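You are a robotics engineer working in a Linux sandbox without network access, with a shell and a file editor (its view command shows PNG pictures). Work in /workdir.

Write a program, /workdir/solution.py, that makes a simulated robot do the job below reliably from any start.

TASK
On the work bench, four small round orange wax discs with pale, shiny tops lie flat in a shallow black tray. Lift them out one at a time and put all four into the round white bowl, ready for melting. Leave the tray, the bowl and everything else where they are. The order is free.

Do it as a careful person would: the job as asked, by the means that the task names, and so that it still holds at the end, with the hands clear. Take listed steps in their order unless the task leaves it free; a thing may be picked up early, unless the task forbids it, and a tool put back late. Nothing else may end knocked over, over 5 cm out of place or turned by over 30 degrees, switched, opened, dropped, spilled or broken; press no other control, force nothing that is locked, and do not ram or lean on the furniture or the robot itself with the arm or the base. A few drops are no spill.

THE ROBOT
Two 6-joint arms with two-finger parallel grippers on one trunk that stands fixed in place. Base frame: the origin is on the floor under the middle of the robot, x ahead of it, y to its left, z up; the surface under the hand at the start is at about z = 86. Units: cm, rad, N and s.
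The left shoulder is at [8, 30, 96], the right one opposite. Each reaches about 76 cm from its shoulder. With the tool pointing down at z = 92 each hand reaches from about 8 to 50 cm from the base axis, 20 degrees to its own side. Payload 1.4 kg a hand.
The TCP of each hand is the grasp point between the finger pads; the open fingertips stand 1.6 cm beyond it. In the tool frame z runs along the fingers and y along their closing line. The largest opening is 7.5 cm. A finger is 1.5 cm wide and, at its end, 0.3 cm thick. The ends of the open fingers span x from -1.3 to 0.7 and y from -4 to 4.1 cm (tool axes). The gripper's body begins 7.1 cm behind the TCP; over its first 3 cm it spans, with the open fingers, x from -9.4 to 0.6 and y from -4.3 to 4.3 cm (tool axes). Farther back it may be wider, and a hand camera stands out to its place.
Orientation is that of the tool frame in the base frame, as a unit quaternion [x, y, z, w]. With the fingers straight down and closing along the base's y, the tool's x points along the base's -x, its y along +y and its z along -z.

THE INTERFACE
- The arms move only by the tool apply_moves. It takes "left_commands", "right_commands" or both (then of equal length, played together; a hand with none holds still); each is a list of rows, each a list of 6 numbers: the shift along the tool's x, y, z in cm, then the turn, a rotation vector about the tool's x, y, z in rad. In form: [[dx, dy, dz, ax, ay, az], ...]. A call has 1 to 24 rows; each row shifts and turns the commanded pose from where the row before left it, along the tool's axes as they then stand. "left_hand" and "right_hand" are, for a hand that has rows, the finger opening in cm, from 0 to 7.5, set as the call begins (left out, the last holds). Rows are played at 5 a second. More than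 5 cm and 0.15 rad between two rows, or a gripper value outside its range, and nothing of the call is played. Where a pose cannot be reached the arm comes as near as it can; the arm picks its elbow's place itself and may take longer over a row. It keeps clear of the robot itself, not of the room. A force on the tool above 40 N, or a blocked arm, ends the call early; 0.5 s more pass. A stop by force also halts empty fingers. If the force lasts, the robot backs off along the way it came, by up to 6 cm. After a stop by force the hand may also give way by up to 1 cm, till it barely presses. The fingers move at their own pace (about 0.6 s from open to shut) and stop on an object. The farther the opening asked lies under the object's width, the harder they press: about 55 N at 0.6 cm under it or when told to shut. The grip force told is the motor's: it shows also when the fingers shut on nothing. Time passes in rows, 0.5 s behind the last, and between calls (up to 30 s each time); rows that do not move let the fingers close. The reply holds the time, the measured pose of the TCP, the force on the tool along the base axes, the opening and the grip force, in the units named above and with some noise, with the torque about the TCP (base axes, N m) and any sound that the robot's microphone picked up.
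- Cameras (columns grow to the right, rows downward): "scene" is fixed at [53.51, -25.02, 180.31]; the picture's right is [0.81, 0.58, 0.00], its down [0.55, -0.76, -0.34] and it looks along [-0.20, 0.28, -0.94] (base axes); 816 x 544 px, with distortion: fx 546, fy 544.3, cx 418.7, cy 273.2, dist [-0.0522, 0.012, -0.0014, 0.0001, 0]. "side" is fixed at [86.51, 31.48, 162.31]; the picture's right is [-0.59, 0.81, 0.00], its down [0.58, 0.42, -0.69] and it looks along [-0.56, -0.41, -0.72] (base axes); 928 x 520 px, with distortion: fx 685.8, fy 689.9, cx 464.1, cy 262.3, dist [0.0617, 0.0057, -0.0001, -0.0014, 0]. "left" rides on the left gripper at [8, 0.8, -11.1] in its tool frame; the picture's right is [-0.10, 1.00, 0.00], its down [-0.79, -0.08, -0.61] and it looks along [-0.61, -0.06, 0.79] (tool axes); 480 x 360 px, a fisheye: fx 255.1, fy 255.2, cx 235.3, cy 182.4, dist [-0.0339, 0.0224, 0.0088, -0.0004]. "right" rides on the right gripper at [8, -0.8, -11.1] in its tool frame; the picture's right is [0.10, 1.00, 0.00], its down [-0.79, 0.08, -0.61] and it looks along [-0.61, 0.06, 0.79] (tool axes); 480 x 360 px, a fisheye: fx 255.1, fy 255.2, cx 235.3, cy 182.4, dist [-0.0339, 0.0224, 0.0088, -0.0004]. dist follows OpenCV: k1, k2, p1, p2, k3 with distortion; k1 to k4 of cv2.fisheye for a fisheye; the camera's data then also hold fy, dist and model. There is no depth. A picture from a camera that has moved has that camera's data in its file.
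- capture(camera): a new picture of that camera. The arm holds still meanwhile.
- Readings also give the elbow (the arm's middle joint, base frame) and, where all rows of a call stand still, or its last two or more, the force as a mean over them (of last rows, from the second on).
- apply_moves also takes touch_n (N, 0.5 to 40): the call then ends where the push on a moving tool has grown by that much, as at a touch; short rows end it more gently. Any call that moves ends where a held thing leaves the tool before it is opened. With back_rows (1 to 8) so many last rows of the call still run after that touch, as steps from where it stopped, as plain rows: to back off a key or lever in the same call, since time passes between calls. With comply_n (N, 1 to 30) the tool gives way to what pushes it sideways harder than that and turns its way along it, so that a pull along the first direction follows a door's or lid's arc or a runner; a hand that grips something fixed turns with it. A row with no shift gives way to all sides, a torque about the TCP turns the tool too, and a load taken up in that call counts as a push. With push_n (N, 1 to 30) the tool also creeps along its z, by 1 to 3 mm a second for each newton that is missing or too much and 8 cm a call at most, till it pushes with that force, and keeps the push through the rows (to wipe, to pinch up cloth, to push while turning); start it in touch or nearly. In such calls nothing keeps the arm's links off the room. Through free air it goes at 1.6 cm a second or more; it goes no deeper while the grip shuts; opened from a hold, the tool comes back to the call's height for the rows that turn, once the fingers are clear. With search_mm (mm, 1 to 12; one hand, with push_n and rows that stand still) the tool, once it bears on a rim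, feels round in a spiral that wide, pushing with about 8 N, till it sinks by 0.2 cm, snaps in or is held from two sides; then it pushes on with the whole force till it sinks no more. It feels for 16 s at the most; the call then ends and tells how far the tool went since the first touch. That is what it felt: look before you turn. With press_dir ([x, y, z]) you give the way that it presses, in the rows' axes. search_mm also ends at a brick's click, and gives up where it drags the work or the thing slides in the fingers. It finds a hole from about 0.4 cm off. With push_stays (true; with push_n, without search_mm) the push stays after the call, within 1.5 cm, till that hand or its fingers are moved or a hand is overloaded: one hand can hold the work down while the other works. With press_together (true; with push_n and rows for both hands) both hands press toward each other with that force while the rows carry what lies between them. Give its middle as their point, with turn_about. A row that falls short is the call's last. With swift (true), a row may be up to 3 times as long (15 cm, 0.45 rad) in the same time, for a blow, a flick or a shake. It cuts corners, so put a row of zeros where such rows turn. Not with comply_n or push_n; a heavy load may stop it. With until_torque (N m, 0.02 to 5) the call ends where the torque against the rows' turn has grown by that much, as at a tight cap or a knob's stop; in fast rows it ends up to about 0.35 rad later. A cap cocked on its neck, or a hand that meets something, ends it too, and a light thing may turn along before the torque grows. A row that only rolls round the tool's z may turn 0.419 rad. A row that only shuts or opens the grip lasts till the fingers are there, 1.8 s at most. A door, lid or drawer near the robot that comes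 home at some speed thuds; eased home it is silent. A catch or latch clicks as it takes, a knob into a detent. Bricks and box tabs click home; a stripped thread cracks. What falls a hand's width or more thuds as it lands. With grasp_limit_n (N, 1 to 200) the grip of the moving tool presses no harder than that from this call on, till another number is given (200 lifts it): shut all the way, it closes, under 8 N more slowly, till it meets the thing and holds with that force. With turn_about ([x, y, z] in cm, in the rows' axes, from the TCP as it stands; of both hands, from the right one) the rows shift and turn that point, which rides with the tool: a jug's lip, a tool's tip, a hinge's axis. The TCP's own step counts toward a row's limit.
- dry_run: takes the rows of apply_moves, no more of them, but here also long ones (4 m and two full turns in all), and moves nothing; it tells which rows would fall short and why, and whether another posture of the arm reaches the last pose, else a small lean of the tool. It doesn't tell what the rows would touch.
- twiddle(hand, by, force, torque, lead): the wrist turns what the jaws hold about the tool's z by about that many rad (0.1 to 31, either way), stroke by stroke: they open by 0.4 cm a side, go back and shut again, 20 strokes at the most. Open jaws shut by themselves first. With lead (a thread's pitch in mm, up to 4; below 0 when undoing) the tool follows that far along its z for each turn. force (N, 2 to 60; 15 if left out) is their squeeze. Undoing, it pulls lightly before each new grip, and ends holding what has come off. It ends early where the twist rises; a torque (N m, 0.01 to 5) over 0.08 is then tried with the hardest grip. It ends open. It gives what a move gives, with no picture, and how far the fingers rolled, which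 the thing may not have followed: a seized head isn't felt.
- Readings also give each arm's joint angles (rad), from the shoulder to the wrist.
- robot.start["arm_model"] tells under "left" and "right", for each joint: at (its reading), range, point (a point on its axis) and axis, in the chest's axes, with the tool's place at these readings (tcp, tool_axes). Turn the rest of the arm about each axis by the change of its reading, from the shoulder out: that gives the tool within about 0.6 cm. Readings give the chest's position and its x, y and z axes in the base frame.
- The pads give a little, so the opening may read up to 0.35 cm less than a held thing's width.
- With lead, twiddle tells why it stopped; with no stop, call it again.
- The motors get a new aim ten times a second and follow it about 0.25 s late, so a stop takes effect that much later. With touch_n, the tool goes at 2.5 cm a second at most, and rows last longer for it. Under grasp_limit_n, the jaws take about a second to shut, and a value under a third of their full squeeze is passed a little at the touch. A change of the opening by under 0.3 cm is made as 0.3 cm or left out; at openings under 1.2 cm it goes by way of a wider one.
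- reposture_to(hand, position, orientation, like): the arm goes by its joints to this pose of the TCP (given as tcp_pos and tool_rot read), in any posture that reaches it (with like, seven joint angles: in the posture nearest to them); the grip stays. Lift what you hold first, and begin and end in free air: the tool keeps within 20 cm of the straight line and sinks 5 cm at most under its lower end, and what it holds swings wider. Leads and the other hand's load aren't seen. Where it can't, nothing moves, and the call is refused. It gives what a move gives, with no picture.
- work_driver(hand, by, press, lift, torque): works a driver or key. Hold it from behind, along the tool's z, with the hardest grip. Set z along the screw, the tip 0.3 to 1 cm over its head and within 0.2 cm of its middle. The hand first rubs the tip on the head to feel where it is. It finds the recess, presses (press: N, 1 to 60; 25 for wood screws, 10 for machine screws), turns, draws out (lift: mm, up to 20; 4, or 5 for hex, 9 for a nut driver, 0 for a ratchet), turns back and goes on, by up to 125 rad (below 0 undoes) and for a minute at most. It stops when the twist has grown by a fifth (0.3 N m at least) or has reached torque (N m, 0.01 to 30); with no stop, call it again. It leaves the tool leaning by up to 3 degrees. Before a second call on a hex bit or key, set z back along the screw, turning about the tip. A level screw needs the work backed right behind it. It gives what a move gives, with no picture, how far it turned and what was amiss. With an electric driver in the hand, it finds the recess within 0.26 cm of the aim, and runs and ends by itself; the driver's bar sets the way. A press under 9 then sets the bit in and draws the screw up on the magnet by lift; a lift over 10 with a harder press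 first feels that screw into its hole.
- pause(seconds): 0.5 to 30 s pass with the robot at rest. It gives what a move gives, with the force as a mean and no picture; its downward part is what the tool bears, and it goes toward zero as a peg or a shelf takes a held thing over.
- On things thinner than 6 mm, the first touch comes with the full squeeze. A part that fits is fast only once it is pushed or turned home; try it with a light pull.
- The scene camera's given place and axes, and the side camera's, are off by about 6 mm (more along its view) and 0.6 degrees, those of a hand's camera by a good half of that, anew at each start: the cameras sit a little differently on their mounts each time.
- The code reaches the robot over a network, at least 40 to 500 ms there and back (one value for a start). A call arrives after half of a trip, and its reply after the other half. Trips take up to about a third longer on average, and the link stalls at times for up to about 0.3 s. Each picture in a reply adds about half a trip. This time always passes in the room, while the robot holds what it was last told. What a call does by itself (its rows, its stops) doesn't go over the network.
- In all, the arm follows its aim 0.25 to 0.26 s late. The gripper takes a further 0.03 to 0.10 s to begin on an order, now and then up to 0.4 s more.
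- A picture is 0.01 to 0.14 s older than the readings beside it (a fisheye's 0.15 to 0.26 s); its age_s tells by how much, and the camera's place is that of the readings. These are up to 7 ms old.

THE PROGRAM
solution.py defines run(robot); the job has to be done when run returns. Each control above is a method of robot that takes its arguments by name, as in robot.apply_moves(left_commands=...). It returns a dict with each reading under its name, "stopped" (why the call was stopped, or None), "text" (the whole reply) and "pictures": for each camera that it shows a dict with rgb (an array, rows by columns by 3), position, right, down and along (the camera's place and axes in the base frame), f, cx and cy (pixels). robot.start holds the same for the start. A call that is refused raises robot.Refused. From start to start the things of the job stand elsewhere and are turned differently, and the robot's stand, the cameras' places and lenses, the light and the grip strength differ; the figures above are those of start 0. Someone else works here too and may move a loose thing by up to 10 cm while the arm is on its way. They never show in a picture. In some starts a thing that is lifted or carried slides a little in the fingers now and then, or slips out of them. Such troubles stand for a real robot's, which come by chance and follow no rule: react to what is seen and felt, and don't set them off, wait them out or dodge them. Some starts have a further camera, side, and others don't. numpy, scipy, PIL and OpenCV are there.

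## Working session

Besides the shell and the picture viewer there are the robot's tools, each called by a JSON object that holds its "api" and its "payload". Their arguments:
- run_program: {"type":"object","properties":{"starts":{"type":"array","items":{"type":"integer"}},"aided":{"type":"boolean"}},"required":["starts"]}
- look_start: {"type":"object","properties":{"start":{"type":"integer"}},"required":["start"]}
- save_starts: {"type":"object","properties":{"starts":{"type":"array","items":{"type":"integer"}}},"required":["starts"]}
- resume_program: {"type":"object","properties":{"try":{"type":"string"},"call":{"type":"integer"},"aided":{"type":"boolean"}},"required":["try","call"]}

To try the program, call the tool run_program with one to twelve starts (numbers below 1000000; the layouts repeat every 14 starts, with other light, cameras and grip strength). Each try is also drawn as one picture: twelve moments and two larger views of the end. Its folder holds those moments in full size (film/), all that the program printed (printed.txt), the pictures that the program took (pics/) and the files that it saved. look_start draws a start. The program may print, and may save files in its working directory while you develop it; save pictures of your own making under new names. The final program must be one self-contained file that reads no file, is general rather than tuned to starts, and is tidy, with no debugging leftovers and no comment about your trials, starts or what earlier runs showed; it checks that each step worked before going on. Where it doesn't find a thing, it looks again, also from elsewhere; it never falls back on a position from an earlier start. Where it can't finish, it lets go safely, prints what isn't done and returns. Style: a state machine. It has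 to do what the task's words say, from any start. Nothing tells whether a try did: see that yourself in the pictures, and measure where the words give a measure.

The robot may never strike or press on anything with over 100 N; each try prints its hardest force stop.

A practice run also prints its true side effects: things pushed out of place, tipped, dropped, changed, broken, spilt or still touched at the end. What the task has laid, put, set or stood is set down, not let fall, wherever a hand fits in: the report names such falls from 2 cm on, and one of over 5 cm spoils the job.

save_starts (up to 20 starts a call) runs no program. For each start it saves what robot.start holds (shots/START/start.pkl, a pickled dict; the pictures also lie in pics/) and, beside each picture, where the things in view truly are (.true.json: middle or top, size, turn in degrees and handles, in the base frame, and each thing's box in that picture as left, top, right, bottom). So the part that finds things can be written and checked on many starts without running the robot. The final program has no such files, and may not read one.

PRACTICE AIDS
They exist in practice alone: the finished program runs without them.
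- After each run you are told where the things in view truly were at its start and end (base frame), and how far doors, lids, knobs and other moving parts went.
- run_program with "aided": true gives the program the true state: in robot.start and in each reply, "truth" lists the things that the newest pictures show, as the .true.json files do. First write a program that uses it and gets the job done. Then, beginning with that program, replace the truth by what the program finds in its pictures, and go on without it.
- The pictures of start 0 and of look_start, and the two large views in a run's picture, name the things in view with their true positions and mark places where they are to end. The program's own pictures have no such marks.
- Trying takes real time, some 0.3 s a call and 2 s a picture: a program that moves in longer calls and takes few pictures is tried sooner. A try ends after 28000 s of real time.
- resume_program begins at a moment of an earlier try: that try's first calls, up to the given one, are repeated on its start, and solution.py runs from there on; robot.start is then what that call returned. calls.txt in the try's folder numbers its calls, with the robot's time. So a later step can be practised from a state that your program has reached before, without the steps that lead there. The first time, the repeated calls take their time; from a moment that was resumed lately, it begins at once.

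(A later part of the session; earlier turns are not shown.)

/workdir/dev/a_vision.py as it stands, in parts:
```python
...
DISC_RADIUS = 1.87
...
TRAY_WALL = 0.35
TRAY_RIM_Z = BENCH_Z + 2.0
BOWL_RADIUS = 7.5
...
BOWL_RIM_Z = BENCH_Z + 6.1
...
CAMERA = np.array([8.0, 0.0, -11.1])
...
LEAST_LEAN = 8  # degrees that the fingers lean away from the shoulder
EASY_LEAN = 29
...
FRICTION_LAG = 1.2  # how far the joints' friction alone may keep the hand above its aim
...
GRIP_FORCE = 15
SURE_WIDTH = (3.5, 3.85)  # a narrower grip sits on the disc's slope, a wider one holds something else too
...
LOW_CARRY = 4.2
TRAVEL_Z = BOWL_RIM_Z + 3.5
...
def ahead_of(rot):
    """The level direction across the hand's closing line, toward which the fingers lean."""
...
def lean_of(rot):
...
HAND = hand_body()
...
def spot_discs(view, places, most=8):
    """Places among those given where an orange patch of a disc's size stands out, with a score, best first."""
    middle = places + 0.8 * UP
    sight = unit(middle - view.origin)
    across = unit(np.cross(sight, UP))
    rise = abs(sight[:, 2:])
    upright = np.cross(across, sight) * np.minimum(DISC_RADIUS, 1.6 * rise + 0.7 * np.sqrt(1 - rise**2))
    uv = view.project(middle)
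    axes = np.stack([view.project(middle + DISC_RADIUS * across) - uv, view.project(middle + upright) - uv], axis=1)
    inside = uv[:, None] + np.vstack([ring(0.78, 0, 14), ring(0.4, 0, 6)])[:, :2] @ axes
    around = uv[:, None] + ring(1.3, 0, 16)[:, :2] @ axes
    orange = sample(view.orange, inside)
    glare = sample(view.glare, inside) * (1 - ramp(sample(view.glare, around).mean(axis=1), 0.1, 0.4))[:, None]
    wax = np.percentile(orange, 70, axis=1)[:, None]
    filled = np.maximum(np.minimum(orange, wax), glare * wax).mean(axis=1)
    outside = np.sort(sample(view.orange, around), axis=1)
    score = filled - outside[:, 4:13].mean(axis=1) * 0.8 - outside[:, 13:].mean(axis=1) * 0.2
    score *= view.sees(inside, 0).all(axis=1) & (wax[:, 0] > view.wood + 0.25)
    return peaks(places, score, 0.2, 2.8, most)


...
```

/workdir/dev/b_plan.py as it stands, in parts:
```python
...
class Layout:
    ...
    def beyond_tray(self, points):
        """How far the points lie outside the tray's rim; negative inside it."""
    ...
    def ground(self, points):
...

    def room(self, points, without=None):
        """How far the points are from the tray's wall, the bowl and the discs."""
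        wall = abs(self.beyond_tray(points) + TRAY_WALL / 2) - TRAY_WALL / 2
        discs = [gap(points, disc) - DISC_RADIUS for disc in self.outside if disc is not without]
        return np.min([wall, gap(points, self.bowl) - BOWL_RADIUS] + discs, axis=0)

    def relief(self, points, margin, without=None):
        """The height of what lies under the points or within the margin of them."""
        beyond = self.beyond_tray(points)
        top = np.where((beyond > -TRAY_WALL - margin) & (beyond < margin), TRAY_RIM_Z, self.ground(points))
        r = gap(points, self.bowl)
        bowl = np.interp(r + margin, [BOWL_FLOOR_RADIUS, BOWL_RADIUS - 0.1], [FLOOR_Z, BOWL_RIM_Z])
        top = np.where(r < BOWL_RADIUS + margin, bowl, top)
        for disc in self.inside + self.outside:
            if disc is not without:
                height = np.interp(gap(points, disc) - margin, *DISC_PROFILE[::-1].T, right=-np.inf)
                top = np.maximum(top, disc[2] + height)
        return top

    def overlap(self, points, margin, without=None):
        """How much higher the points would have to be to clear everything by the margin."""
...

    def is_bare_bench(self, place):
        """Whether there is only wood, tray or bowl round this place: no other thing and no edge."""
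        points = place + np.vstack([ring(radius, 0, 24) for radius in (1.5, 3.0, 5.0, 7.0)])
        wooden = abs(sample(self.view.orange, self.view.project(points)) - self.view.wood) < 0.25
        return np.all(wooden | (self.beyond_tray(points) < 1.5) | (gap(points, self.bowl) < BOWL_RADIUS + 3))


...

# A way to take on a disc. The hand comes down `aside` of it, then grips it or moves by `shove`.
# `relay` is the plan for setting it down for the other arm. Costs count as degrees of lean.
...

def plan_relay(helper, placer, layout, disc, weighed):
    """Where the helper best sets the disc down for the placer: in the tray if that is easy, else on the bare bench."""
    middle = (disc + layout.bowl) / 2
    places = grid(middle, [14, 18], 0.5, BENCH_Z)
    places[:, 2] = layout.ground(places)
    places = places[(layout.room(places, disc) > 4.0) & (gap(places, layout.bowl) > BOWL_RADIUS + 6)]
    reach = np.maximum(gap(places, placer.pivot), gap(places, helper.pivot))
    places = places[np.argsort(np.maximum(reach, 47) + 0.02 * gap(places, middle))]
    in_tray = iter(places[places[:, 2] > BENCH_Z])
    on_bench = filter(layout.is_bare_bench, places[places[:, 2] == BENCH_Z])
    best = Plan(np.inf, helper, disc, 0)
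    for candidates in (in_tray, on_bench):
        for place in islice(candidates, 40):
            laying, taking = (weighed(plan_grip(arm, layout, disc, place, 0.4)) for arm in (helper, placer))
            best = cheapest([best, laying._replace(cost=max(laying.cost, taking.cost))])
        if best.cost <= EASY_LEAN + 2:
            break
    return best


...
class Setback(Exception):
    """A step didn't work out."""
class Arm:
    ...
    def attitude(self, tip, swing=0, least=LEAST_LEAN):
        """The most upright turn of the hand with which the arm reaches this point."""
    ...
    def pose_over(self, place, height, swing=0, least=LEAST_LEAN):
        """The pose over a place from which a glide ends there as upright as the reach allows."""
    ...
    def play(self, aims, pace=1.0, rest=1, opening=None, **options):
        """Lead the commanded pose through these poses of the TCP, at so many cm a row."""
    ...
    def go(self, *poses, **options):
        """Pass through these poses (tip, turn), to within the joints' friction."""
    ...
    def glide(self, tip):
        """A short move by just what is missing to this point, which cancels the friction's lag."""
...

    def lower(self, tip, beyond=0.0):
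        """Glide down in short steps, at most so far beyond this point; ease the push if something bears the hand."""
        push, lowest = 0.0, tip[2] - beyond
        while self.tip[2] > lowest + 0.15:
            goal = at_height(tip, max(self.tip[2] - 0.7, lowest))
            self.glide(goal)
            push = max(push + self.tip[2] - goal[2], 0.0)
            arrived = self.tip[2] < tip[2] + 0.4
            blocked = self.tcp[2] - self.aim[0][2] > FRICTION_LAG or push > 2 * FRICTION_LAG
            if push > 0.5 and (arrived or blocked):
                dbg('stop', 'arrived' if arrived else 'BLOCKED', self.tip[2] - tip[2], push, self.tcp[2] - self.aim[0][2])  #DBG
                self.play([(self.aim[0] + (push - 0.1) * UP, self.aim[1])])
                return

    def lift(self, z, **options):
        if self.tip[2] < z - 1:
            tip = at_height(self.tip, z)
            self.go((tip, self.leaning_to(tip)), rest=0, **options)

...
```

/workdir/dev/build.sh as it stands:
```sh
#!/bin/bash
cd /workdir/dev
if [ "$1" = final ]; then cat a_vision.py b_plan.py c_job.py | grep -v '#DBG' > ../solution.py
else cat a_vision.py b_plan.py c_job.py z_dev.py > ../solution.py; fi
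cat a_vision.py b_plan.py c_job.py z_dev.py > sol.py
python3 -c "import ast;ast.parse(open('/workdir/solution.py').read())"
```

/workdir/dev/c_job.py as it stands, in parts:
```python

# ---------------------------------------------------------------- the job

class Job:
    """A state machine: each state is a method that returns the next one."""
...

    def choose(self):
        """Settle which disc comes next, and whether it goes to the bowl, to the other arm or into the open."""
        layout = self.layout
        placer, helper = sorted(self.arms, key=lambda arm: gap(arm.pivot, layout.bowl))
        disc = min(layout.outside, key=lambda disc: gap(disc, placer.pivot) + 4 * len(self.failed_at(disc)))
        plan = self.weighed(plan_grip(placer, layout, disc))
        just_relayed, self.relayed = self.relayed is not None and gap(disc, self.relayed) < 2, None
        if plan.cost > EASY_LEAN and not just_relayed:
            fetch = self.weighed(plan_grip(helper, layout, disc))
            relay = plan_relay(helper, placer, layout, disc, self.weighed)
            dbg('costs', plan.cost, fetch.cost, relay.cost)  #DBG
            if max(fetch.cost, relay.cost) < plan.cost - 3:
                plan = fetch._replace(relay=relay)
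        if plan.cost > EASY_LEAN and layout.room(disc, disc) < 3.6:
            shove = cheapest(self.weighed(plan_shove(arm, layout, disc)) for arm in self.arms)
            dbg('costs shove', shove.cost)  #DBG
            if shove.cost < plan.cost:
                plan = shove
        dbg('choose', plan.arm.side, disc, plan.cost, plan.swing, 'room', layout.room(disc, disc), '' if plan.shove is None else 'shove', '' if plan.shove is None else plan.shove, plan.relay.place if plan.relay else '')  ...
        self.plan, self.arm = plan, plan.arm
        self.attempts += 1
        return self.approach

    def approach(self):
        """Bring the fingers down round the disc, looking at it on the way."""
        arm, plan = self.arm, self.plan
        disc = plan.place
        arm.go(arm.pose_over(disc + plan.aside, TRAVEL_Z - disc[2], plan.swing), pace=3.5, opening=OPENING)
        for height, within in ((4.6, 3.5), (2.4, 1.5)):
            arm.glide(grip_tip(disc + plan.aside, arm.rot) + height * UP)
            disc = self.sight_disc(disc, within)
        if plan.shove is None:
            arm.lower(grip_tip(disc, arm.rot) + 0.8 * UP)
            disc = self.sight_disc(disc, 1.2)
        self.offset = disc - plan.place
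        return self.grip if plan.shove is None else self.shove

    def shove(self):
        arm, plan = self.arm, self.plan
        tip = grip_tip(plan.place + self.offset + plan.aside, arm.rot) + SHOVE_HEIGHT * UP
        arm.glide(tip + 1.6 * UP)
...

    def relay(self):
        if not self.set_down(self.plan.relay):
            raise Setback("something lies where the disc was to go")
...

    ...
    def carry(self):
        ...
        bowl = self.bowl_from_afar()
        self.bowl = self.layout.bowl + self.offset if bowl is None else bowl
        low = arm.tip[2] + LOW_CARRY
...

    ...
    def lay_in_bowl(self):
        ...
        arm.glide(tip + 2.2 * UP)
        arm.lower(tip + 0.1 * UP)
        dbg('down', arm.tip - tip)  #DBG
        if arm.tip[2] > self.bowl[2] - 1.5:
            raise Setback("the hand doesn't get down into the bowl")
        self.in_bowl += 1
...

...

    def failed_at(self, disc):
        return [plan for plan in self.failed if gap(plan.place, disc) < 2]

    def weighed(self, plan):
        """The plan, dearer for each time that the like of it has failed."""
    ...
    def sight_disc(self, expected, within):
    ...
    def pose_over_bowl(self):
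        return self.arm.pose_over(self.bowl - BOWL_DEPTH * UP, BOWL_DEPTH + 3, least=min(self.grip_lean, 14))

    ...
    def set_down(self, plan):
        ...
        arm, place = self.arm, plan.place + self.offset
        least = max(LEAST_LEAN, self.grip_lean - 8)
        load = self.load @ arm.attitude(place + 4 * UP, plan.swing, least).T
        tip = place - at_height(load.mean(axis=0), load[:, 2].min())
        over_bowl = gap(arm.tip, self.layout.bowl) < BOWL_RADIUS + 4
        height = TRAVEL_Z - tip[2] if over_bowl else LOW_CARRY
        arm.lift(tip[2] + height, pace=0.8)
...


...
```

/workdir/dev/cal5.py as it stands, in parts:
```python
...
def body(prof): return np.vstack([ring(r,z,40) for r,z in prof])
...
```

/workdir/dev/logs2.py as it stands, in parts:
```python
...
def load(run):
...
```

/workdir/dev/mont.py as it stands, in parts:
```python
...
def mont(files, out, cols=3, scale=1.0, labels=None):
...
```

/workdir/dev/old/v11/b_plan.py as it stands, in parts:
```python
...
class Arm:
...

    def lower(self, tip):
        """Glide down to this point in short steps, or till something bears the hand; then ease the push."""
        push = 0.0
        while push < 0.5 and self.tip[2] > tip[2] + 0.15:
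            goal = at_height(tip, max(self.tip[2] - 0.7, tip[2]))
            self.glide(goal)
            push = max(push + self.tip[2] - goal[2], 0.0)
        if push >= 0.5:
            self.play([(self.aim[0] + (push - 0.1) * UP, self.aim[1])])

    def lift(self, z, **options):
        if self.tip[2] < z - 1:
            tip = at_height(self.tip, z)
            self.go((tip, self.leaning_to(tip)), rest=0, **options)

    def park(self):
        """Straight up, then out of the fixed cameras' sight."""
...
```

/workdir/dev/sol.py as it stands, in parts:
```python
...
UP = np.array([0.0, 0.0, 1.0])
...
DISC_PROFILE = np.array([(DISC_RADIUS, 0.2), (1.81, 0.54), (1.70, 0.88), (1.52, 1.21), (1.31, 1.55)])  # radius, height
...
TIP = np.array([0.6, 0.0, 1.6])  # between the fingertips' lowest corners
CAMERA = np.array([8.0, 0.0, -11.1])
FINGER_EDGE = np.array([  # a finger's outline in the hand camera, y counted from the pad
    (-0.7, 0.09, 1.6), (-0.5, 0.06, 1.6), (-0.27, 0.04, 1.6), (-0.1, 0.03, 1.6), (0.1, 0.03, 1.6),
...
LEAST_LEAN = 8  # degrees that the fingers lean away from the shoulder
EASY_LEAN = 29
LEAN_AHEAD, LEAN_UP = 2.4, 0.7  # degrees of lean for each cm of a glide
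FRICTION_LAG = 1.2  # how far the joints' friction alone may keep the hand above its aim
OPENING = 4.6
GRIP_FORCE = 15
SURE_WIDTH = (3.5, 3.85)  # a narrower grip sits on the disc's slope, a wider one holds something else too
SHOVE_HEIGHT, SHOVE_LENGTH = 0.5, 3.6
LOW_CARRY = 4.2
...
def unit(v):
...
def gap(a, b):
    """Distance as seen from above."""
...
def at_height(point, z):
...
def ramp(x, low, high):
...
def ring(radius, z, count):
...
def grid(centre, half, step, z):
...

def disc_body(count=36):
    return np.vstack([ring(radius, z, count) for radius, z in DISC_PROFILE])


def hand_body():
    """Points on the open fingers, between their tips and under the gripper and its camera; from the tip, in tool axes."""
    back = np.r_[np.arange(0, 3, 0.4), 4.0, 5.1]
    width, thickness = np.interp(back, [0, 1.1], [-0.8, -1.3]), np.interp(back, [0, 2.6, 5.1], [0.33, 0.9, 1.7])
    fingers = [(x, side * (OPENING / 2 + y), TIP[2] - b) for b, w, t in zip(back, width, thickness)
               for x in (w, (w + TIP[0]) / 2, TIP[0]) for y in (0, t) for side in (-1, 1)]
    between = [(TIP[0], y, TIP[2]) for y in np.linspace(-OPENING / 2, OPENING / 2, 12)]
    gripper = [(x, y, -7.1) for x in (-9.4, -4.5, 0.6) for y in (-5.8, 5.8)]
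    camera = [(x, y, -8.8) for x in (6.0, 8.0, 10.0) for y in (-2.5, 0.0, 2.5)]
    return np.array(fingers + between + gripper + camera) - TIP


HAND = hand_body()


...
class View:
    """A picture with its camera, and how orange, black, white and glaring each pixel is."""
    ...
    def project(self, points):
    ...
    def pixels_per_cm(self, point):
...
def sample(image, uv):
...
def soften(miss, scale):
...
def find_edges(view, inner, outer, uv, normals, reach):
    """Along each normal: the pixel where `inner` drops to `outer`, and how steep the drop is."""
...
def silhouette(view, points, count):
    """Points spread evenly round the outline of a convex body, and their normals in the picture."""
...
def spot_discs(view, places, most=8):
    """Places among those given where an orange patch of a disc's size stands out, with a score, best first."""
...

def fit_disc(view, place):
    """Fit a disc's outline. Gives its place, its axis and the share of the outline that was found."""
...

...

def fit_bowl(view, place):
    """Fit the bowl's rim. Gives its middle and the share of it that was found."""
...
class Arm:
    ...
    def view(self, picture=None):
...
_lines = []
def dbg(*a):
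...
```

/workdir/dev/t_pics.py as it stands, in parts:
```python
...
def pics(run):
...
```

View /workdir/dev/o2.png

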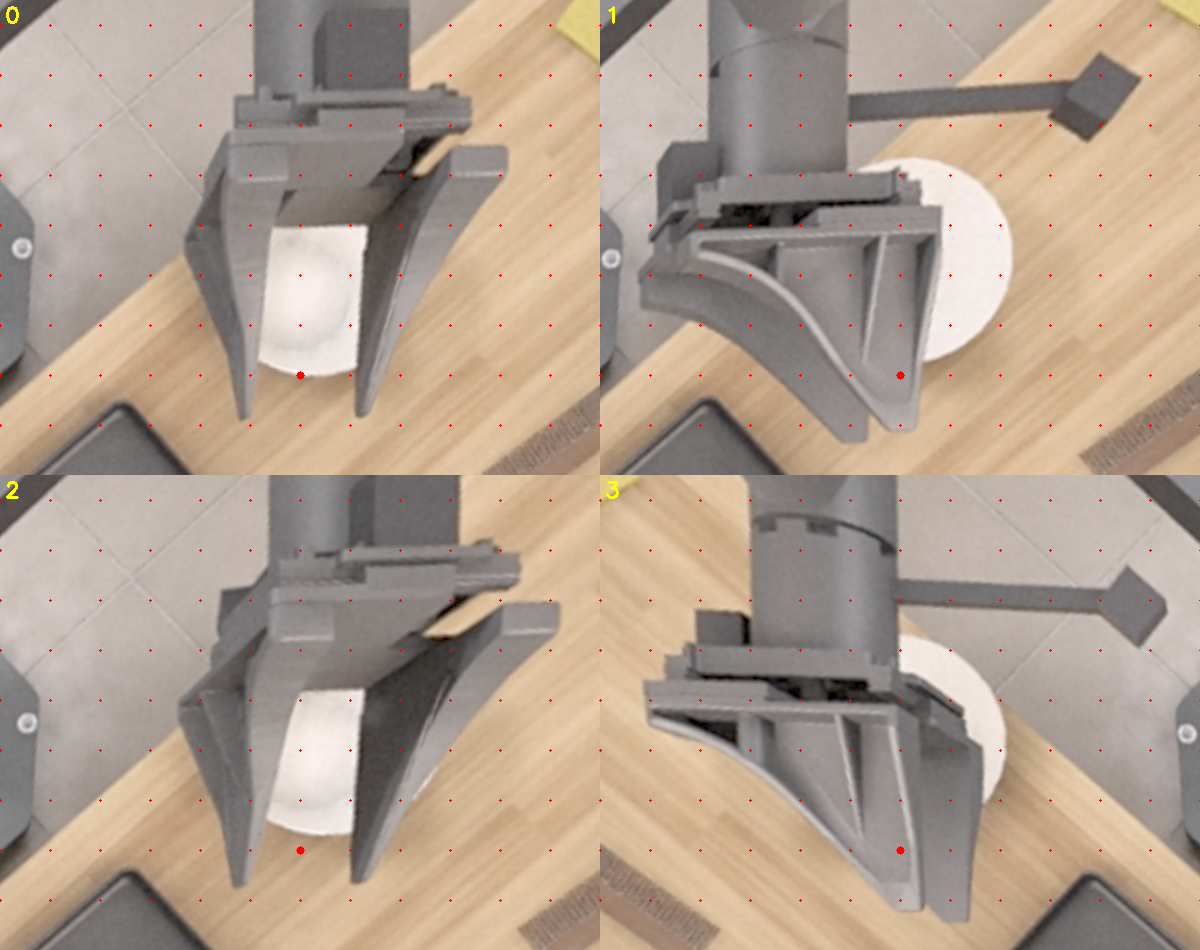

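```bash
cd /workdir/dev; mkdir -p old/v12; cp a_vision.py b_plan.py c_job.py old/v12/
cat > ed.py <<'EOF'
def sub(f, a, b):
    s = open(f).read(); assert s.count(a) == 1, (f, a[:60], s.count(a)); open(f, 'w').write(s.replace(a, b))
def swap(f, start, end, b):
    s = open(f).read(); assert s.count(start) == 1, (f, start, s.count(start)); i = s.index(start); j = s.index(end, i + 1); open(f, 'w').write(s[:i] + b + s[j:])
EOF
python3 - <<'EOF'
from ed import *
A,B,C='a_vision.py','b_plan.py','c_job.py'
swap(A,'def disc_body','HAND = ','''def hand_body():
    """Points on the open fingers, between their tips and under the camera; from the tip, in tool axes."""
    back = np.r_[np.arange(0, 3, 0.4), np.arange(3.4, 7.1, 0.6)]
    edge, thickness = (np.interp(back, FINGER_PROFILE[:, 0], FINGER_PROFILE[:, k]) for k in (1, 2))
    fingers = [(x, side * (OPENING / 2 + y), TIP[2] - b) for b, e, t in zip(back, edge, thickness)
               for x in (e, (e + TIP[0]) / 2, TIP[0]) for y in (0, t) for side in (-1, 1)]
    between = [(TIP[0], y, TIP[2]) for y in np.linspace(-OPENING / 2, OPENING / 2, 12)]
    camera = [(x, y, -9.5) for x in (6.0, 8.0, 10.0) for y in (-2.0, 0.0, 2.0)]
    return np.array(fingers + between + camera) - TIP


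DISC = np.vstack([ring(radius, z, 36) for radius, z in DISC_PROFILE])
UPTURNED_DISC = DISC * [1, 1, -1] + DISC_PROFILE[-1, 1] * UP
''')
sub(A,'''FINGER_EDGE = ''','''FINGER_PROFILE = np.array([  # distance from the tip, x of the slanting edge, thickness
    (0.0, -0.8, 0.33), (0.9, -1.3, 0.53), (1.8, -2.1, 0.72), (4.0, -4.0, 1.35), (5.6, -6.0, 1.85), (7.0, -9.4, 2.3)])
FINGER_EDGE = ''')
sub(A,'''EASY_LEAN = 29
''','''EASY_LEAN = 29
BOWL_LEAN = 18  # leaves the fingers the same room at both their edges
''')
sub(A,'''GRIP_FORCE = 15
''','''GRIP_FORCE = 15
GRIP_PRESS = 0.5  # how far under the ground the hand is aimed while it grips
''')
sub(A,"SHOVE_HEIGHT, SHOVE_LENGTH = 0.5, 3.6","SHOVE_LENGTH = 3.6")
swap(A,'def fit_disc','def fit_bowl','''def fit_disc(view, place, body=DISC, tilt=(0, 0, 0)):
    """Fit a disc's outline. Gives its place, its axis and the share of the outline that was found."""
    def pose(x, points):
        return Rotation.from_rotvec(x[3:]).apply(points) + x[:3]

    def miss(x):
        return np.sum((view.project(pose(x, outline)) - found) * normals, axis=1)

    outer = abs(view.orange - np.median(sample(view.orange, view.project(place + ring(3.2, 0, 24)))))
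    inner = np.maximum(outer, view.glare)
    x = guess = np.r_[place, tilt]
    freedom = np.array([1.5, 1.5, 1.5, 0.08, 0.08, 0.08])
    for reach in np.maximum(view.pixels_per_cm(place) * np.array([0.45, 0.3, 0.15, 0.1]), 1.5):
        points, normals = silhouette(view, pose(x, body), 56)
        outline = Rotation.from_rotvec(-x[3:]).apply(points - x[:3])
        found, drop = find_edges(view, inner, outer, view.project(points), normals, reach)
        weight = ramp(drop, 0.06, 0.2)
        x = least_squares(lambda x: np.r_[weight * soften(miss(x), reach / 3), (x - guess) / freedom], x).x
    place = at_height(x, pose(x, body)[:, 2].min() - body[:, 2].min())
    return place, Rotation.from_rotvec(x[3:]).apply(UP), np.mean(weight * (abs(miss(x)) < 1.0))


def find_disc(view, expected, within):
    """The best fit of the disc that is nearest to the expected place, or None. It may lie upturned or propped up."""
    spots = spot_discs(view, grid(expected, within + 1, 0.25, expected[2]))
    if not spots:
        return None
    spot = min((spot for spot, _ in spots), key=lambda spot: gap(spot, expected))
    sight = unit(spot + 0.8 * UP - view.origin)
    level = unit(sight * [1, 1, 0])
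    flat = [expected] + [spot + depth * sight + beyond * level for depth in (-3, -1.5, 0, 1.5) for beyond in (0, 0.4)]
    propped = [(spot + depth * sight + 0.2 * UP - 0.7 * np.cross(tilt, UP), body, tilt)
               for depth in (-3, -1) for body in (DISC, UPTURNED_DISC) for tilt in ring(0.6, 0, 8)]
    place, axis, quality = None, None, 0.0
    for guesses, gain in ((product(flat, [DISC]), 0), (product(flat, [UPTURNED_DISC]), 0.03), (propped, 0.12)):
        if quality < 0.97 - gain:
            fit = max((fit_disc(view, *guess) for guess in guesses), key=lambda fit: fit[2])
            dbg('fit', gain, fit[0], np.degrees(fit[1][:2]), fit[2])  #DBG
            if fit[2] >= quality + gain:
                place, axis, quality = fit
    dbg('disc', place, 'd', place - expected, 'axis', np.degrees(axis[:2]), 'q', quality)  #DBG
    on_sight = place + sight * (expected[2] - place[2]) / sight[2]
    near = min(gap(place, expected), gap(on_sight, expected)) < within
    return (place, axis, quality) if near and quality > 0.5 else None


''')
EOF
./build.sh; cat > t_flip.py <<'EOF'
import sys,re,time,numpy as np
import sol
from t_pics import pics
def vec(s): return np.array(s.split(),float)
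for a in sys.argv[1:]:
    run,ls=a.split(':'); P=pics(run); L=open(f'../runs/{run}/trace.txt').read().split('\n')
    for l in map(int,ls.split(',')):
        exp=vec(re.search(r'\[([^\]]*)\]',L[l]).group(1))
        line,c,p,r=[x for x in P if x[0]>l][0]
        v=sol.View(p); sol._lines.clear(); t=time.time()
        f=sol.find_disc(v,exp,3.5)
        print(run[-2:],l,line,'%.1fs'%(time.time()-t),'OK' if f else 'NONE',' | '.join(re.sub(r'\s+',' ',re.sub(r'(\d\.\d)\d(?=.*\])',r'\1',x[4:])) for x in sol._lines if x.startswith('fit')))
EOF
python3 t_flip.py 012_start14:119,222,341,470,614,752,814,944,967 012_start22:150,238,537,663,710,740 012_start24:68,89,132,181 012_start29:429,470,793,871,929,998
```

```text
14 119 124 0.8s OK 0 [48.7 1.0 85.4] [ 7.3 11.2] 0.78 | 0.0 [48.7 0.9 85.5] [-0.7 0.1] 0.91
14 222 227 0.0s NONE 
14 341 346 3.7s OK 0 [46.9 1.1 86.6 ] [-6.2 -0.0] 0.54 | 0.0 [47.3 2.9 83.4] [ 4.0 -0.3] 0.71 | 0.1 [47.0 0.8 85.9] [-35.4 4.5] 0.76
14 470 475 0.3s OK 0 [44.4 2.0 86.1] [-1.5 0.1] 1.00
14 614 619 0.3s OK 0 [40.5 1.7 86.1] [-0.3 2.6] 0.95
14 752 757 0.9s OK 0 [49.4 -1.1 86.3] [ 6.8 -3.5] 0.76 | 0.0 [49.7 -1.4 85.7] [-3.6 -3.2] 0.89
14 814 819 3.1s OK 0 [65.3 -3.6 86.8] [-13.5 0.5] 0.37 | 0.0 [66.2 -3.1 86.2] [-2.8 -1.2] 0.54 | 0.1 [66.8 -3.0 85.8] [-34.7 2.1] 0.83
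14 944 949 2.5s OK 0 [65.4 -3.5 86.9] [-12.5 -1.1 ] 0.40 | 0.0 [64.5 -3.9 87.2] [-9.7 -0.5] 0.47 | 0.1 [66.8 -2.9 85.8] [-34.0 2.1] 0.83
14 967 972 2.9s NONE 0 [72.4 -9.8 84.9] [6.1 0.2] 0.47 | 0.0 [72.0 -9.2 85.2] [ 6.4 -0.7] 0.60 | 0.1 [67.4 -5.3 87.0] [-34.4 2.5] 0.57
22 150 155 0.3s OK 0 [55.9 3.7 86.0] [1.0 2.2] 1.00
22 238 243 0.0s NONE 
22 537 542 3.0s OK 0 [51.9 9.8 85.8] [9.9 2.2 ] 0.75 | 0.0 [52.3 9.8 85.1] [-4.6 1.3] 0.62 | 0.1 [51.2 9.5 86.1] [19.1 3.8] 0.73
22 663 668 1.0s OK 0 [52.3 10.2 84.6] [ 9.3 10.3] 0.69 | 0.0 [51.6 9.5 85.4] [-0.9 -0.5] 0.91
22 710 715 2.4s OK 0 [43.2 4.0 86.1] [3.6 1.9] 0.76 | 0.0 [43.1 4.1 85.6] [1.3 0.8] 0.81 | 0.1 [42.7 4.3 85.9] [19.2 17.3] 0.65
22 740 745 0.5s OK 0 [43.1 4.1 86.0] [3.3 1.4] 0.93 | 0.0 [43.1 4.2 85.6] [-1.4 -1.6] 1.00
24 68 73 0.0s NONE 
24 89 94 0.7s OK 0 [40.9 20.1 85.4] [6.5 2.0] 0.85 | 0.0 [43.0 20.3 82.8] [ 0.7 -1.7] 0.82
24 132 137 0.2s OK 0 [35.8 20.4 85.9] [ 1.1 -0.2] 0.98
24 181 186 0.2s OK 0 [42.0 22.3 85.6] [0.2 3.2] 1.00
29 429 435 1.0s OK 0 [45.7 7.2 86.7] [ 1.4 -0.3] 0.85 | 0.0 [45.9 6.1 87.1] [-1.4 2.9] 0.51
29 470 476 0.0s NONE 
29 793 798 3.0s OK 0 [50.4 3.7 86.3] [ 9.8 -4.2] 0.68 | 0.0 [50.3 3.8 86.3] [-0.2 1.2] 0.68 | 0.1 [49.6 4.3 86.8 ] [ 18.8 -11.4 ] 0.54
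29 871 876 3.1s OK 0 [49.6 4.6 87.3] [ 2.4 -0.3] 0.46 | 0.0 [50.1 4.0 86.4 ] [-0.5 0.5] 0.52 | 0.1 [50.3 3.7 85.7] [ 5.4 -33.1] 0.55
29 929 934 3.3s NONE 0 [48.7 -0.9 85.3] [-4.5 -2.9 ] 0.57 | 0.0 [52.9 3.8 86.5] [-0.2 -4.0] 0.52 | 0.1 [48.6 0.3 85.6] [-37.6 0.7 ] 0.69
29 998 1003 3.1s OK 0 [53.5 5.2 85.9] [8.1 6.9] 0.65 | 0.0 [53.1 4.9 86.1] [-0.3 -4.2] 0.78 | 0.1 [53.5 5.9 84.9] [ 19.8 -20.0] 0.62
```

```bash
cd /workdir/dev; python3 t_pics.py 012_start22:243,542 012_start24:73 012_start29:476,798,934
```

```text
(no output)
```

View /workdir/dev/o.png

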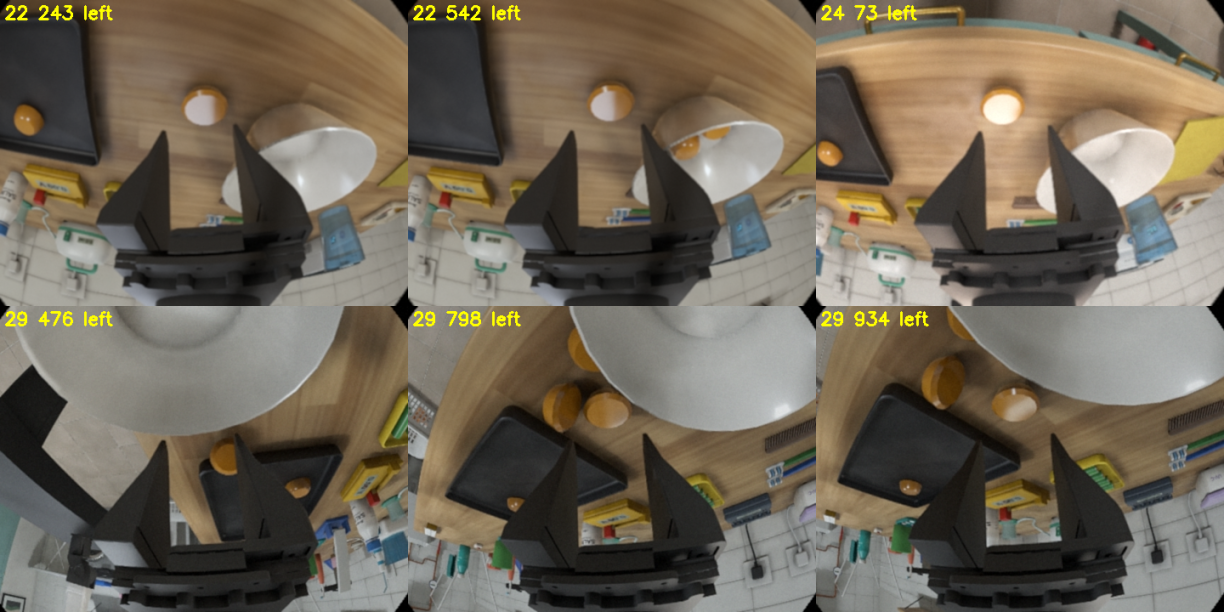

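```bash
cd /workdir/dev; python3 - <<'EOF'
from ed import *
A,B,C='a_vision.py','b_plan.py','c_job.py'
sub(A,'''    wax = np.percentile(orange, 70, axis=1)[:, None]
''','''    rank = np.round(13.4 + 0.25 * glare.sum(axis=1, keepdims=True)).astype(int)
    wax = np.take_along_axis(np.sort(orange, axis=1), rank, axis=1)
''')
swap(B,'    def room(self','    def relief','''    def room(self, points, without=None):
        """How far the points are from the tray's wall, the bowl and the discs."""
        wall = abs(self.beyond_tray(points) + TRAY_WALL / 2) - TRAY_WALL / 2
        discs = [gap(points, disc) - DISC_RADIUS for disc in self.outside if disc is not without]
        return np.min([wall, gap(points, self.bowl) - BOWL_RADIUS] + discs, axis=0)

    def is_propped(self, disc):
        """Whether the disc is so close to the wall or to another disc that it must be leaning on it."""
        return self.room(disc, disc) < 1.45 < gap(disc, self.bowl) - BOWL_RADIUS

''')
sub(B,"top = np.where(r < BOWL_RADIUS + margin, bowl, top)","top = np.where(r < BOWL_RADIUS + 3 * margin, bowl, top)")
swap(B,'    def is_bare_bench','\n\n# ------','''    def is_bare_bench(self, place, radius=7.0):
        """Whether there is only wood, tray, bowl and discs round this place: no other thing and no edge."""
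        points = place + np.vstack([ring(share * radius, 0, 24) for share in (0.2, 0.45, 0.7, 1.0)])
        wooden = abs(sample(self.view.orange, self.view.project(points)) - self.view.wood) < 0.25
        known = (self.beyond_tray(points) < 1.5) | (gap(points, self.bowl) < BOWL_RADIUS + 3)
        return np.all(wooden | known | np.any([gap(points, disc) < 3 for disc in self.outside], axis=0))
''')
swap(B,'# A way to take on a disc','def plan_relay','''# A way to take on a disc, with the hand turned by `swing` and leaning by at least `lean`.
# The hand comes down `aside` of the disc, then grips it or moves by `shove`.
# `relay` is the plan for setting it down for the other arm. Costs count as degrees of lean.
Plan = namedtuple("Plan", "cost arm place swing lean aside shove relay", defaults=(0, LEAST_LEAN, np.zeros(3), None, None))


def cheapest(plans):
    return min(plans, key=lambda plan: plan.cost)


def grip_tip(disc, rot):
    """Where the tip goes so that the pads meet the disc's foot at its widest."""
    return disc - max(0.7 - 0.012 * lean_of(rot), 0.2) * ahead_of(rot)


def hindrance(layout, tips, rot, place, disc, slack=0.0):
    """The cost of what is in the way of the hand at these tips, or of its camera's sight of the place."""
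    hand = tips[:, None] + HAND @ rot.T
    if np.any((gap(hand, layout.bowl) < BOWL_RADIUS + 0.5) & (hand[..., 2] < BOWL_RIM_Z + 0.3)):
        return np.inf
    cost = sum(weight * layout.overlap(hand, margin + slack, disc) for margin, weight in ((0.05, 25), (0.25, 8), (0.5, 3)))
    foot, camera = place + ring(DISC_RADIUS, 0.4, 8), tips[0] + UP + rot @ (CAMERA - TIP)
    return cost + 4 * layout.overlap(np.linspace(foot, np.broadcast_to(camera, foot.shape), 30), 0.1, disc)


def stances(arm, layout, place):
    """The turns that the hand can take at a place, each as a plan with only its own cost."""
    near_bowl = gap(place, layout.bowl) < BOWL_RADIUS + 8
    swings = [0] + [sign * swing for swing in range(15, 76 if near_bowl else 61, 15) for sign in (1, -1)]
    for swing, lean in product(swings, (LEAST_LEAN, 22, 32, 40) if near_bowl else (LEAST_LEAN,)):
        rot = arm.attitude(place + 4 * UP, swing, lean)
        if lean == LEAST_LEAN or lean_of(rot) < lean + 0.5:
            yield Plan(lean_of(rot) + 0.1 * abs(swing), arm, place, swing, lean), rot


def plan_grip(arm, layout, disc, place=None, slack=0.0):
    """The best way for the arm to straddle the disc where it lies, or at another place."""
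    best = Plan(np.inf, arm, disc if place is None else place)
    for plan, rot in stances(arm, layout, best.place):
        if plan.cost < best.cost:
            cost = hindrance(layout, grip_tip(plan.place, rot)[None], rot, plan.place, disc, slack)
            best = cheapest([best, plan._replace(cost=plan.cost + cost)])
            if plan.swing == 0 and cost < 0.5:
                break
    return best


def plan_shove(arm, layout, disc):
    """The best way for the arm to push the disc into the open with the pad of one finger."""
    best = Plan(np.inf, arm, disc)
    steps = np.linspace(0, SHOVE_LENGTH, 10)[:, None]
    height = TRAY_RIM_Z + 0.4 - disc[2] if layout.is_propped(disc) else 0.5
    for (plan, rot), side, slant in product(stances(arm, layout, disc), (-1, 1), np.radians([0, 15, -15, 30, -30])):
        way = -side * np.cos(slant) * rot[:, 1] + np.sin(slant) * ahead_of(rot)
        room = layout.room(disc + steps * way, disc)
        blocked = room.min() < min(room[0], DISC_RADIUS) - 0.05 or room[-1] < min(room[0] + 0.7, 4.0)
        if blocked or plan.cost > best.cost:
            continue
        outlook = 5 * max(4.0 - room[-1], 0) + 15 * (not layout.is_bare_bench(disc + SHOVE_LENGTH * way, 4.0))
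        for distance, risk in ((2.2, 0), (1.95, 3), (1.7, 8)):
            aside = height * UP - distance * way - side * OPENING / 2 * rot[:, 1]
            cost = hindrance(layout, grip_tip(disc + aside, rot) + steps * way, rot, disc, disc) + outlook + risk
            best = cheapest([best, plan._replace(cost=plan.cost + cost, aside=aside, shove=SHOVE_LENGTH * way)])
    return best


''')
sub(B,"    best = Plan(np.inf, helper, disc, 0)\n","    best = Plan(np.inf, helper, disc)\n")
swap(B,'    def lower(self','    def lift(self','''    def lower(self, tip):
        """Glide down to this point in short steps, or till something bears the hand. Gives the height that is left."""
        push = 0.0
        while self.tip[2] > tip[2] + 0.15:
            goal = at_height(tip, max(self.tip[2] - 0.7, tip[2]))
            self.glide(goal)
            push = max(push + self.tip[2] - goal[2], 0.0)
            lag = self.tcp[2] - self.aim[0][2]
            if push > 0.5 and lag > FRICTION_LAG or push > 2 * FRICTION_LAG:
                left = self.tip[2] - tip[2]
                dbg('stop', 'arrived' if left < 0.45 else 'BLOCKED', left, push, lag)  #DBG
                self.play([(self.aim[0] + min(push - 0.1, 0.7) * UP, self.aim[1])])
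                return left
        return self.tip[2] - tip[2]

''')
swap(C,'    def choose(self','    def relay(self','''    def choose(self):
        """Settle which disc comes next: the nearest to the arm at the bowl, unless it has given trouble."""
        placer, helper = sorted(self.arms, key=lambda arm: gap(arm.pivot, self.layout.bowl))
        discs = sorted(self.layout.outside, key=lambda disc: gap(disc, placer.pivot) + 4 * len(self.failed_at(disc)))
        for disc in discs:
            plan = self.plan_for(disc, placer, helper)
            dbg('choose', plan.arm.side, disc, plan.cost, plan.swing, 'room', self.layout.room(disc, disc), 'lean', plan.lean, '' if plan.shove is None else 'shove', '' if plan.shove is None else plan.shove, plan.relay.place if plan.relay else '')  #DBG
            if np.isfinite(plan.cost):
                self.plan, self.arm, self.relayed = plan, plan.arm, None
                self.attempts += 1
                return self.approach
        print("No hand fits in at the discs that are left.")
        return self.report

    def approach(self):
        """Bring the fingers down round the disc, looking at it on the way."""
        arm, plan = self.arm, self.plan
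        disc, aside = plan.place, at_height(plan.aside, 0)
        arm.go(arm.pose_over(disc + aside, TRAVEL_Z - disc[2], plan.swing, plan.lean), pace=3.5, opening=OPENING)
        stops = [(4.6, 3.5), (max(2.4, plan.aside[2] + 1.6), 1.5)]  # height, and how far off the disc may be found
        if gap(disc, self.layout.bowl) < BOWL_RADIUS + 9:
            stops.insert(0, (8.0, 3.5))
        for height, within in stops:
            arm.glide(grip_tip(disc + aside, arm.rot) + height * UP)
            disc = self.sight_disc(disc, within)
        if plan.shove is None:
            if arm.lower(grip_tip(disc, arm.rot) + 0.8 * UP) > 0.5:
                raise Setback("the fingers don't get in beside the disc")
            disc = self.sight_disc(disc, 1.2)
        self.offset = disc - plan.place
        return self.grip if plan.shove is None else self.shove

    def shove(self):
        arm, plan = self.arm, self.plan
        tip = grip_tip(plan.place + self.offset + plan.aside, arm.rot)
        arm.glide(tip + 1.6 * UP)
        left = arm.lower(tip)
        dbg('down', arm.tip - tip)  #DBG
        if left > 0.6:
            raise Setback("the finger doesn't get in beside the disc")
        for share in (0.33, 0.67, 1.0):
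            arm.glide(tip + share * plan.shove)
        self.failed.append(plan)  # counts only if the disc is still there
        return self.withdraw

    def grip(self):
        """The disc tapers, so the fingers shut with their tips pressed on the ground."""
        arm, disc = self.arm, self.plan.place + self.offset
        if arm.lower(grip_tip(disc, arm.rot)) > 0.6:
            raise Setback("the fingers don't get down beside the disc")
        dbg('stop', 'arrived', arm.tip[2] - disc[2], 0, arm.tcp[2] - arm.aim[0][2])  #DBG
        arm.glide(grip_tip(disc, arm.rot) - GRIP_PRESS * UP)
        dbg('down', arm.tip - grip_tip(disc, arm.rot))  #DBG
        arm.play([], rest=12, opening=0.0, grasp_limit_n=GRIP_FORCE)
        dbg('GRIP', arm.side, 'tilt', lean_of(arm.rot), 'rel', (disc - arm.tip) @ np.array([ahead_of(arm.rot), arm.rot[:, 1], UP]).T, 'roll', np.degrees(arm.rot[2, 1]), 'w', arm.opening)  #DBG
        if not SURE_WIDTH[0] < arm.opening < SURE_WIDTH[1]:
            raise Setback("no sure grip")
        foot = np.vstack([ring(DISC_RADIUS, 0, 16), ring(1.0, 0, 8)])
        self.load = (at_height(disc - arm.tip, 0) + foot) @ arm.rot
        self.load[:, 1] -= self.load[:, 1].mean()
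        self.grip_lean = lean_of(arm.rot)
        return self.relay if self.plan.relay else self.carry

''')
sub(C,'''    def failed_at(self''','''    def plan_for(self, disc, placer, helper):
        """Whether the disc goes to the bowl, to a place where the placer can take it, or first into the open."""
        layout = self.layout
        plan = self.weighed(plan_grip(placer, layout, disc))
        if self.relayed is not None and gap(disc, self.relayed) < 2 and plan.cost < EASY_LEAN + 10:
            return plan
        if plan.cost > EASY_LEAN:
            fetch = self.weighed(plan_grip(helper, layout, disc))
            relay = plan_relay(helper, placer, layout, disc, self.weighed)
            dbg('costs', plan.cost, fetch.cost, relay.cost)  #DBG
            if max(fetch.cost, relay.cost) < plan.cost - 3:
                plan = fetch._replace(relay=relay)
        if plan.cost > EASY_LEAN and layout.room(disc, disc) < 3.6 or len(self.failed_at(disc)) > 1:
            plan = cheapest([plan] + [self.weighed(plan_shove(arm, layout, disc)) for arm in self.arms])
        return plan

    def failed_at(self''')
sub(C,"least=min(self.grip_lean, 14))","least=BOWL_LEAN)")
sub(C,"least = max(LEAST_LEAN, self.grip_lean - 8)","least = max(plan.lean, self.grip_lean - 8)")
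sub(C,'''        arm.lower(tip + 0.1 * UP)
        dbg('down', arm.tip - tip)  #DBG
        return arm.tip[2] < tip[2] + 1.0
''','''        left = arm.lower(tip + 0.1 * UP)
        dbg('down', arm.tip - tip)  #DBG
        return left < 1.0
''')
sub(C,"over_bowl = gap(arm.tip, self.layout.bowl) < BOWL_RADIUS + 4\n        height = TRAVEL_Z - tip[2] if over_bowl else LOW_CARRY","near_bowl = min(gap(arm.tip, self.bowl_in_layout), gap(tip, self.bowl_in_layout)) < BOWL_RADIUS + 7\n        height = TRAVEL_Z - tip[2] if near_bowl else LOW_CARRY".replace('self.bowl_in_layout','self.layout.bowl'))
EOF
./build.sh; python3 t_flip.py 012_start14:222 012_start22:238,537 012_start24:68,89; python3 t_det.py 0 40 2>&1 | tail -12 | cut -c1-200; cat t_plan2.py
```

```text
14 222 227 0.0s NONE 
22 238 243 0.0s NONE 
22 537 542 3.2s OK 0 [51.9 9.8 85.8] [9.9 2.2 ] 0.75 | 0.0 [52.3 9.8 85.1] [-4.6 1.3] 0.62 | 0.1 [51.2 9.5 86.1] [19.1 3.8] 0.73
24 68 73 0.8s OK 0 [40.8 20.0 85.4 ] [6.8 2.8] 0.85 | 0.0 [42.6 20.2 83.2] [ 0.8 -0.4] 0.80
24 89 94 1.0s OK 0 [40.9 20.1 85.4] [6.3 2.5] 0.87 | 0.0 [42.9 20.3 82.9] [ 0.5 -1.5 ] 0.83
(15, 'scene', 4, 4, True, 0, np.float64(0.45), (0.78, 1.0), None)
(16, 'scene', 4, 4, True, 0, np.float64(0.21), (0.69, 0.91), ((0.26, 0.57), [74.0, -10.0]))
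(20, 'side', 4, 4, True, 0, np.float64(0.45), (0.96, 0.73), ((0.45, 0.38), [69.0, -14.0]))
(26, 'scene', 4, 4, True, 0, np.float64(0.42), (1.06, 0.95), ((0.22, 0.34), [74.0, -4.0]))
(27, 'side', 2, 4, True, 0, np.float64(0.23), (0.92, 0.95), ((0.22, 0.39), [60.0, 7.0]))
(28, 'scene', 4, 4, True, 0, np.float64(0.54), (1.24, 0.93), ((0.36, 0.42), [67.0, -18.0]))
(29, 'scene', 4, 4, True, 0, np.float64(0.49), (1.3, 0.95), ((0.3, 0.44), [68.0, -14.0]))
(32, 'side', 4, 4, True, 0, np.float64(0.57), (1.07, 0.96), ((0.27, 0.56), [69.0, -10.0]))
(33, 'scene', 4, 4, True, 0, np.float64(0.48), (1.14, 1.0), ((0.3, 0.37), [63.0, -7.0]))
scene 40 rel err [0.22  0.423 0.54 ] worst good [(0.69, 0.91), (0.8, 0.88), (0.82, 0.93)]
side 40 rel err [0.21  0.381 0.57 ] worst good [(0.76, 0.92), (0.96, 0.73), (0.74, 0.95)]
from sol import *
import sol,pickle,time,sys
from multiprocessing import Pool
np.set_printoptions(precision=1,suppress=True,linewidth=200)
def one(s):
    st=pickle.load(open(f'../shots/{s}/start.pkl','rb'))
    class Rb: start=st
    j=Job(Rb())
    j.layout=L=Layout(View(st['pictures']['scene']))
    res=[]
    for dx,dy in [(-6.28,11.28),(-3,11.28),(0,11.28),(0,10.6),(3,11.28),(5.3,11.28),(6.28,11.28),(6.28,8),(6.28,0),(6.28,-11.28),(3,-11.28),(-3,-11.28),(-6.28,-11.28),(-6.28,0),(-6.28,9),(0,15.4),(5,15.4)]:
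        d=at_height(L.tray[0]+[dx,dy,0],0); d[2]=L.ground(d)
        L.outside=[d]; out=[]; tm=0
        while L.outside and len(out)<6:
            t=time.time(); j.choose(); p=j.plan; tm=max(tm,time.time()-t)
            lean=lean_of(p.arm.attitude(p.place+4*UP,p.swing))
            tag='%s c%d l%d s%d'%(p.arm.side[0],p.cost,lean,p.swing)
            if p.shove is not None:
                out.append('S'+tag+' '+str(p.shove[:2])+' rho%.1f'%abs((p.aside+np.sign(p.shove@p.arm.attitude(p.place+4*UP,p.swing)[:,1])*-OPENING/2*p.arm.attitude(p.place+4*UP,p.swing)[:,1])@unit(p.shove))); L.outside=[p.place+0.9*p.shove]
            elif p.relay: out.append('R'+tag); break
            else: out.append('L'+tag); break
        res.append('%d %s t%.1f  %s'%(s,(dx,dy),tm,' | '.join(out)))
    return res
with Pool(3) as P:
    for r in P.map(one,[12,0,10]): print('\n'.join(r))
```

```bash
cd /workdir/dev; cat > t_ov.py <<'EOF'
import sys,re,numpy as np,cv2,sol
from sol import *
from t_pics import pics
from mont import mont
ims=[]
for a in sys.argv[1:]:
    run,ls=a.split(':'); P=pics(run); L=open(f'../runs/{run}/trace.txt').read().split('\n')
    for l in map(int,ls.split(',')):
        exp=np.array(re.search(r'\[([^\]]*)\]',L[l]).group(1).split(),float)
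        line,c,p,r=[x for x in P if x[0]>l][0]; v=View(p)
        best=max((fit_disc(v,exp+[dx,dy,dz],UPTURNED_DISC) for dx in(-.8,0,.8) for dy in(-.8,0,.8) for dz in (-.5,.5)),key=lambda f:f[2])
        u=v.project(best[0]+0.8*UP); print(run,l,best[0].round(1),np.degrees(best[1][:2]).round(1),round(best[2],2),v.smooth[int(u[1])+5,int(u[0])].round(),'wood',round(v.wood,2),[round(s,2) for _,s in spot_discs(v,grid(exp,4,.25,exp[2]))])
        M=np.array([[4,0,150-4*u[0]],[0,4,150-4*u[1]]]); im=cv2.warpAffine(np.ascontiguousarray(p['rgb'][...,::-1]),M,(300,300),flags=cv2.INTER_CUBIC)
        pts,_=silhouette(v,Rotation.from_rotvec(np.cross(UP,best[1])).apply(UPTURNED_DISC)+best[0],40)
        for q in v.project(pts)@M[:,:2].T+M[:,2]: cv2.circle(im,tuple(q.round().astype(int)),1,(255,0,0),-1)
        ims.append(im)
mont(ims,'o.png',4)
EOF
python3 t_ov.py 012_start22:238,663,710,740 012_start24:68,132 012_start14:119 012_start29:998
```

```text
012_start22 238 [52.5  9.9 84.9] [-4.2  4.7] 0.71 [184. 174. 173.] wood 0.56 []
012_start22 663 [51.7  9.6 85.3] [-1.6 -1.4] 0.91 [151. 102.  45.] wood 0.52 [np.float32(0.52)]
012_start22 710 [43.1  4.1 85.7] [1.5 1.4] 0.83 [149. 103.  49.] wood 0.49 [np.float32(0.44)]
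012_start22 740 [43.1  4.2 85.6] [-1.7 -1.4] 1.0 [147.  96.  23.] wood 0.5 [np.float32(0.94)]
012_start24 68 [41.  20.1 84.9] [-1.2  5. ] 0.82 [255. 250. 231.] wood 0.53 [np.float32(0.45)]
012_start24 132 [35.7 20.5 85.3] [0.4 0.5] 1.0 [208. 141.  35.] wood 0.51 [np.float32(0.96)]
012_start14 119 [48.8  1.  85.4] [-0.8 -0.2] 0.89 [168. 123.  39.] wood 0.46 [np.float32(0.73)]
012_start29 998 [53.2  5.  86.1] [-0.4 -4.4] 0.79 [146. 106.  52.] wood 0.46 [np.float32(0.46)]
```

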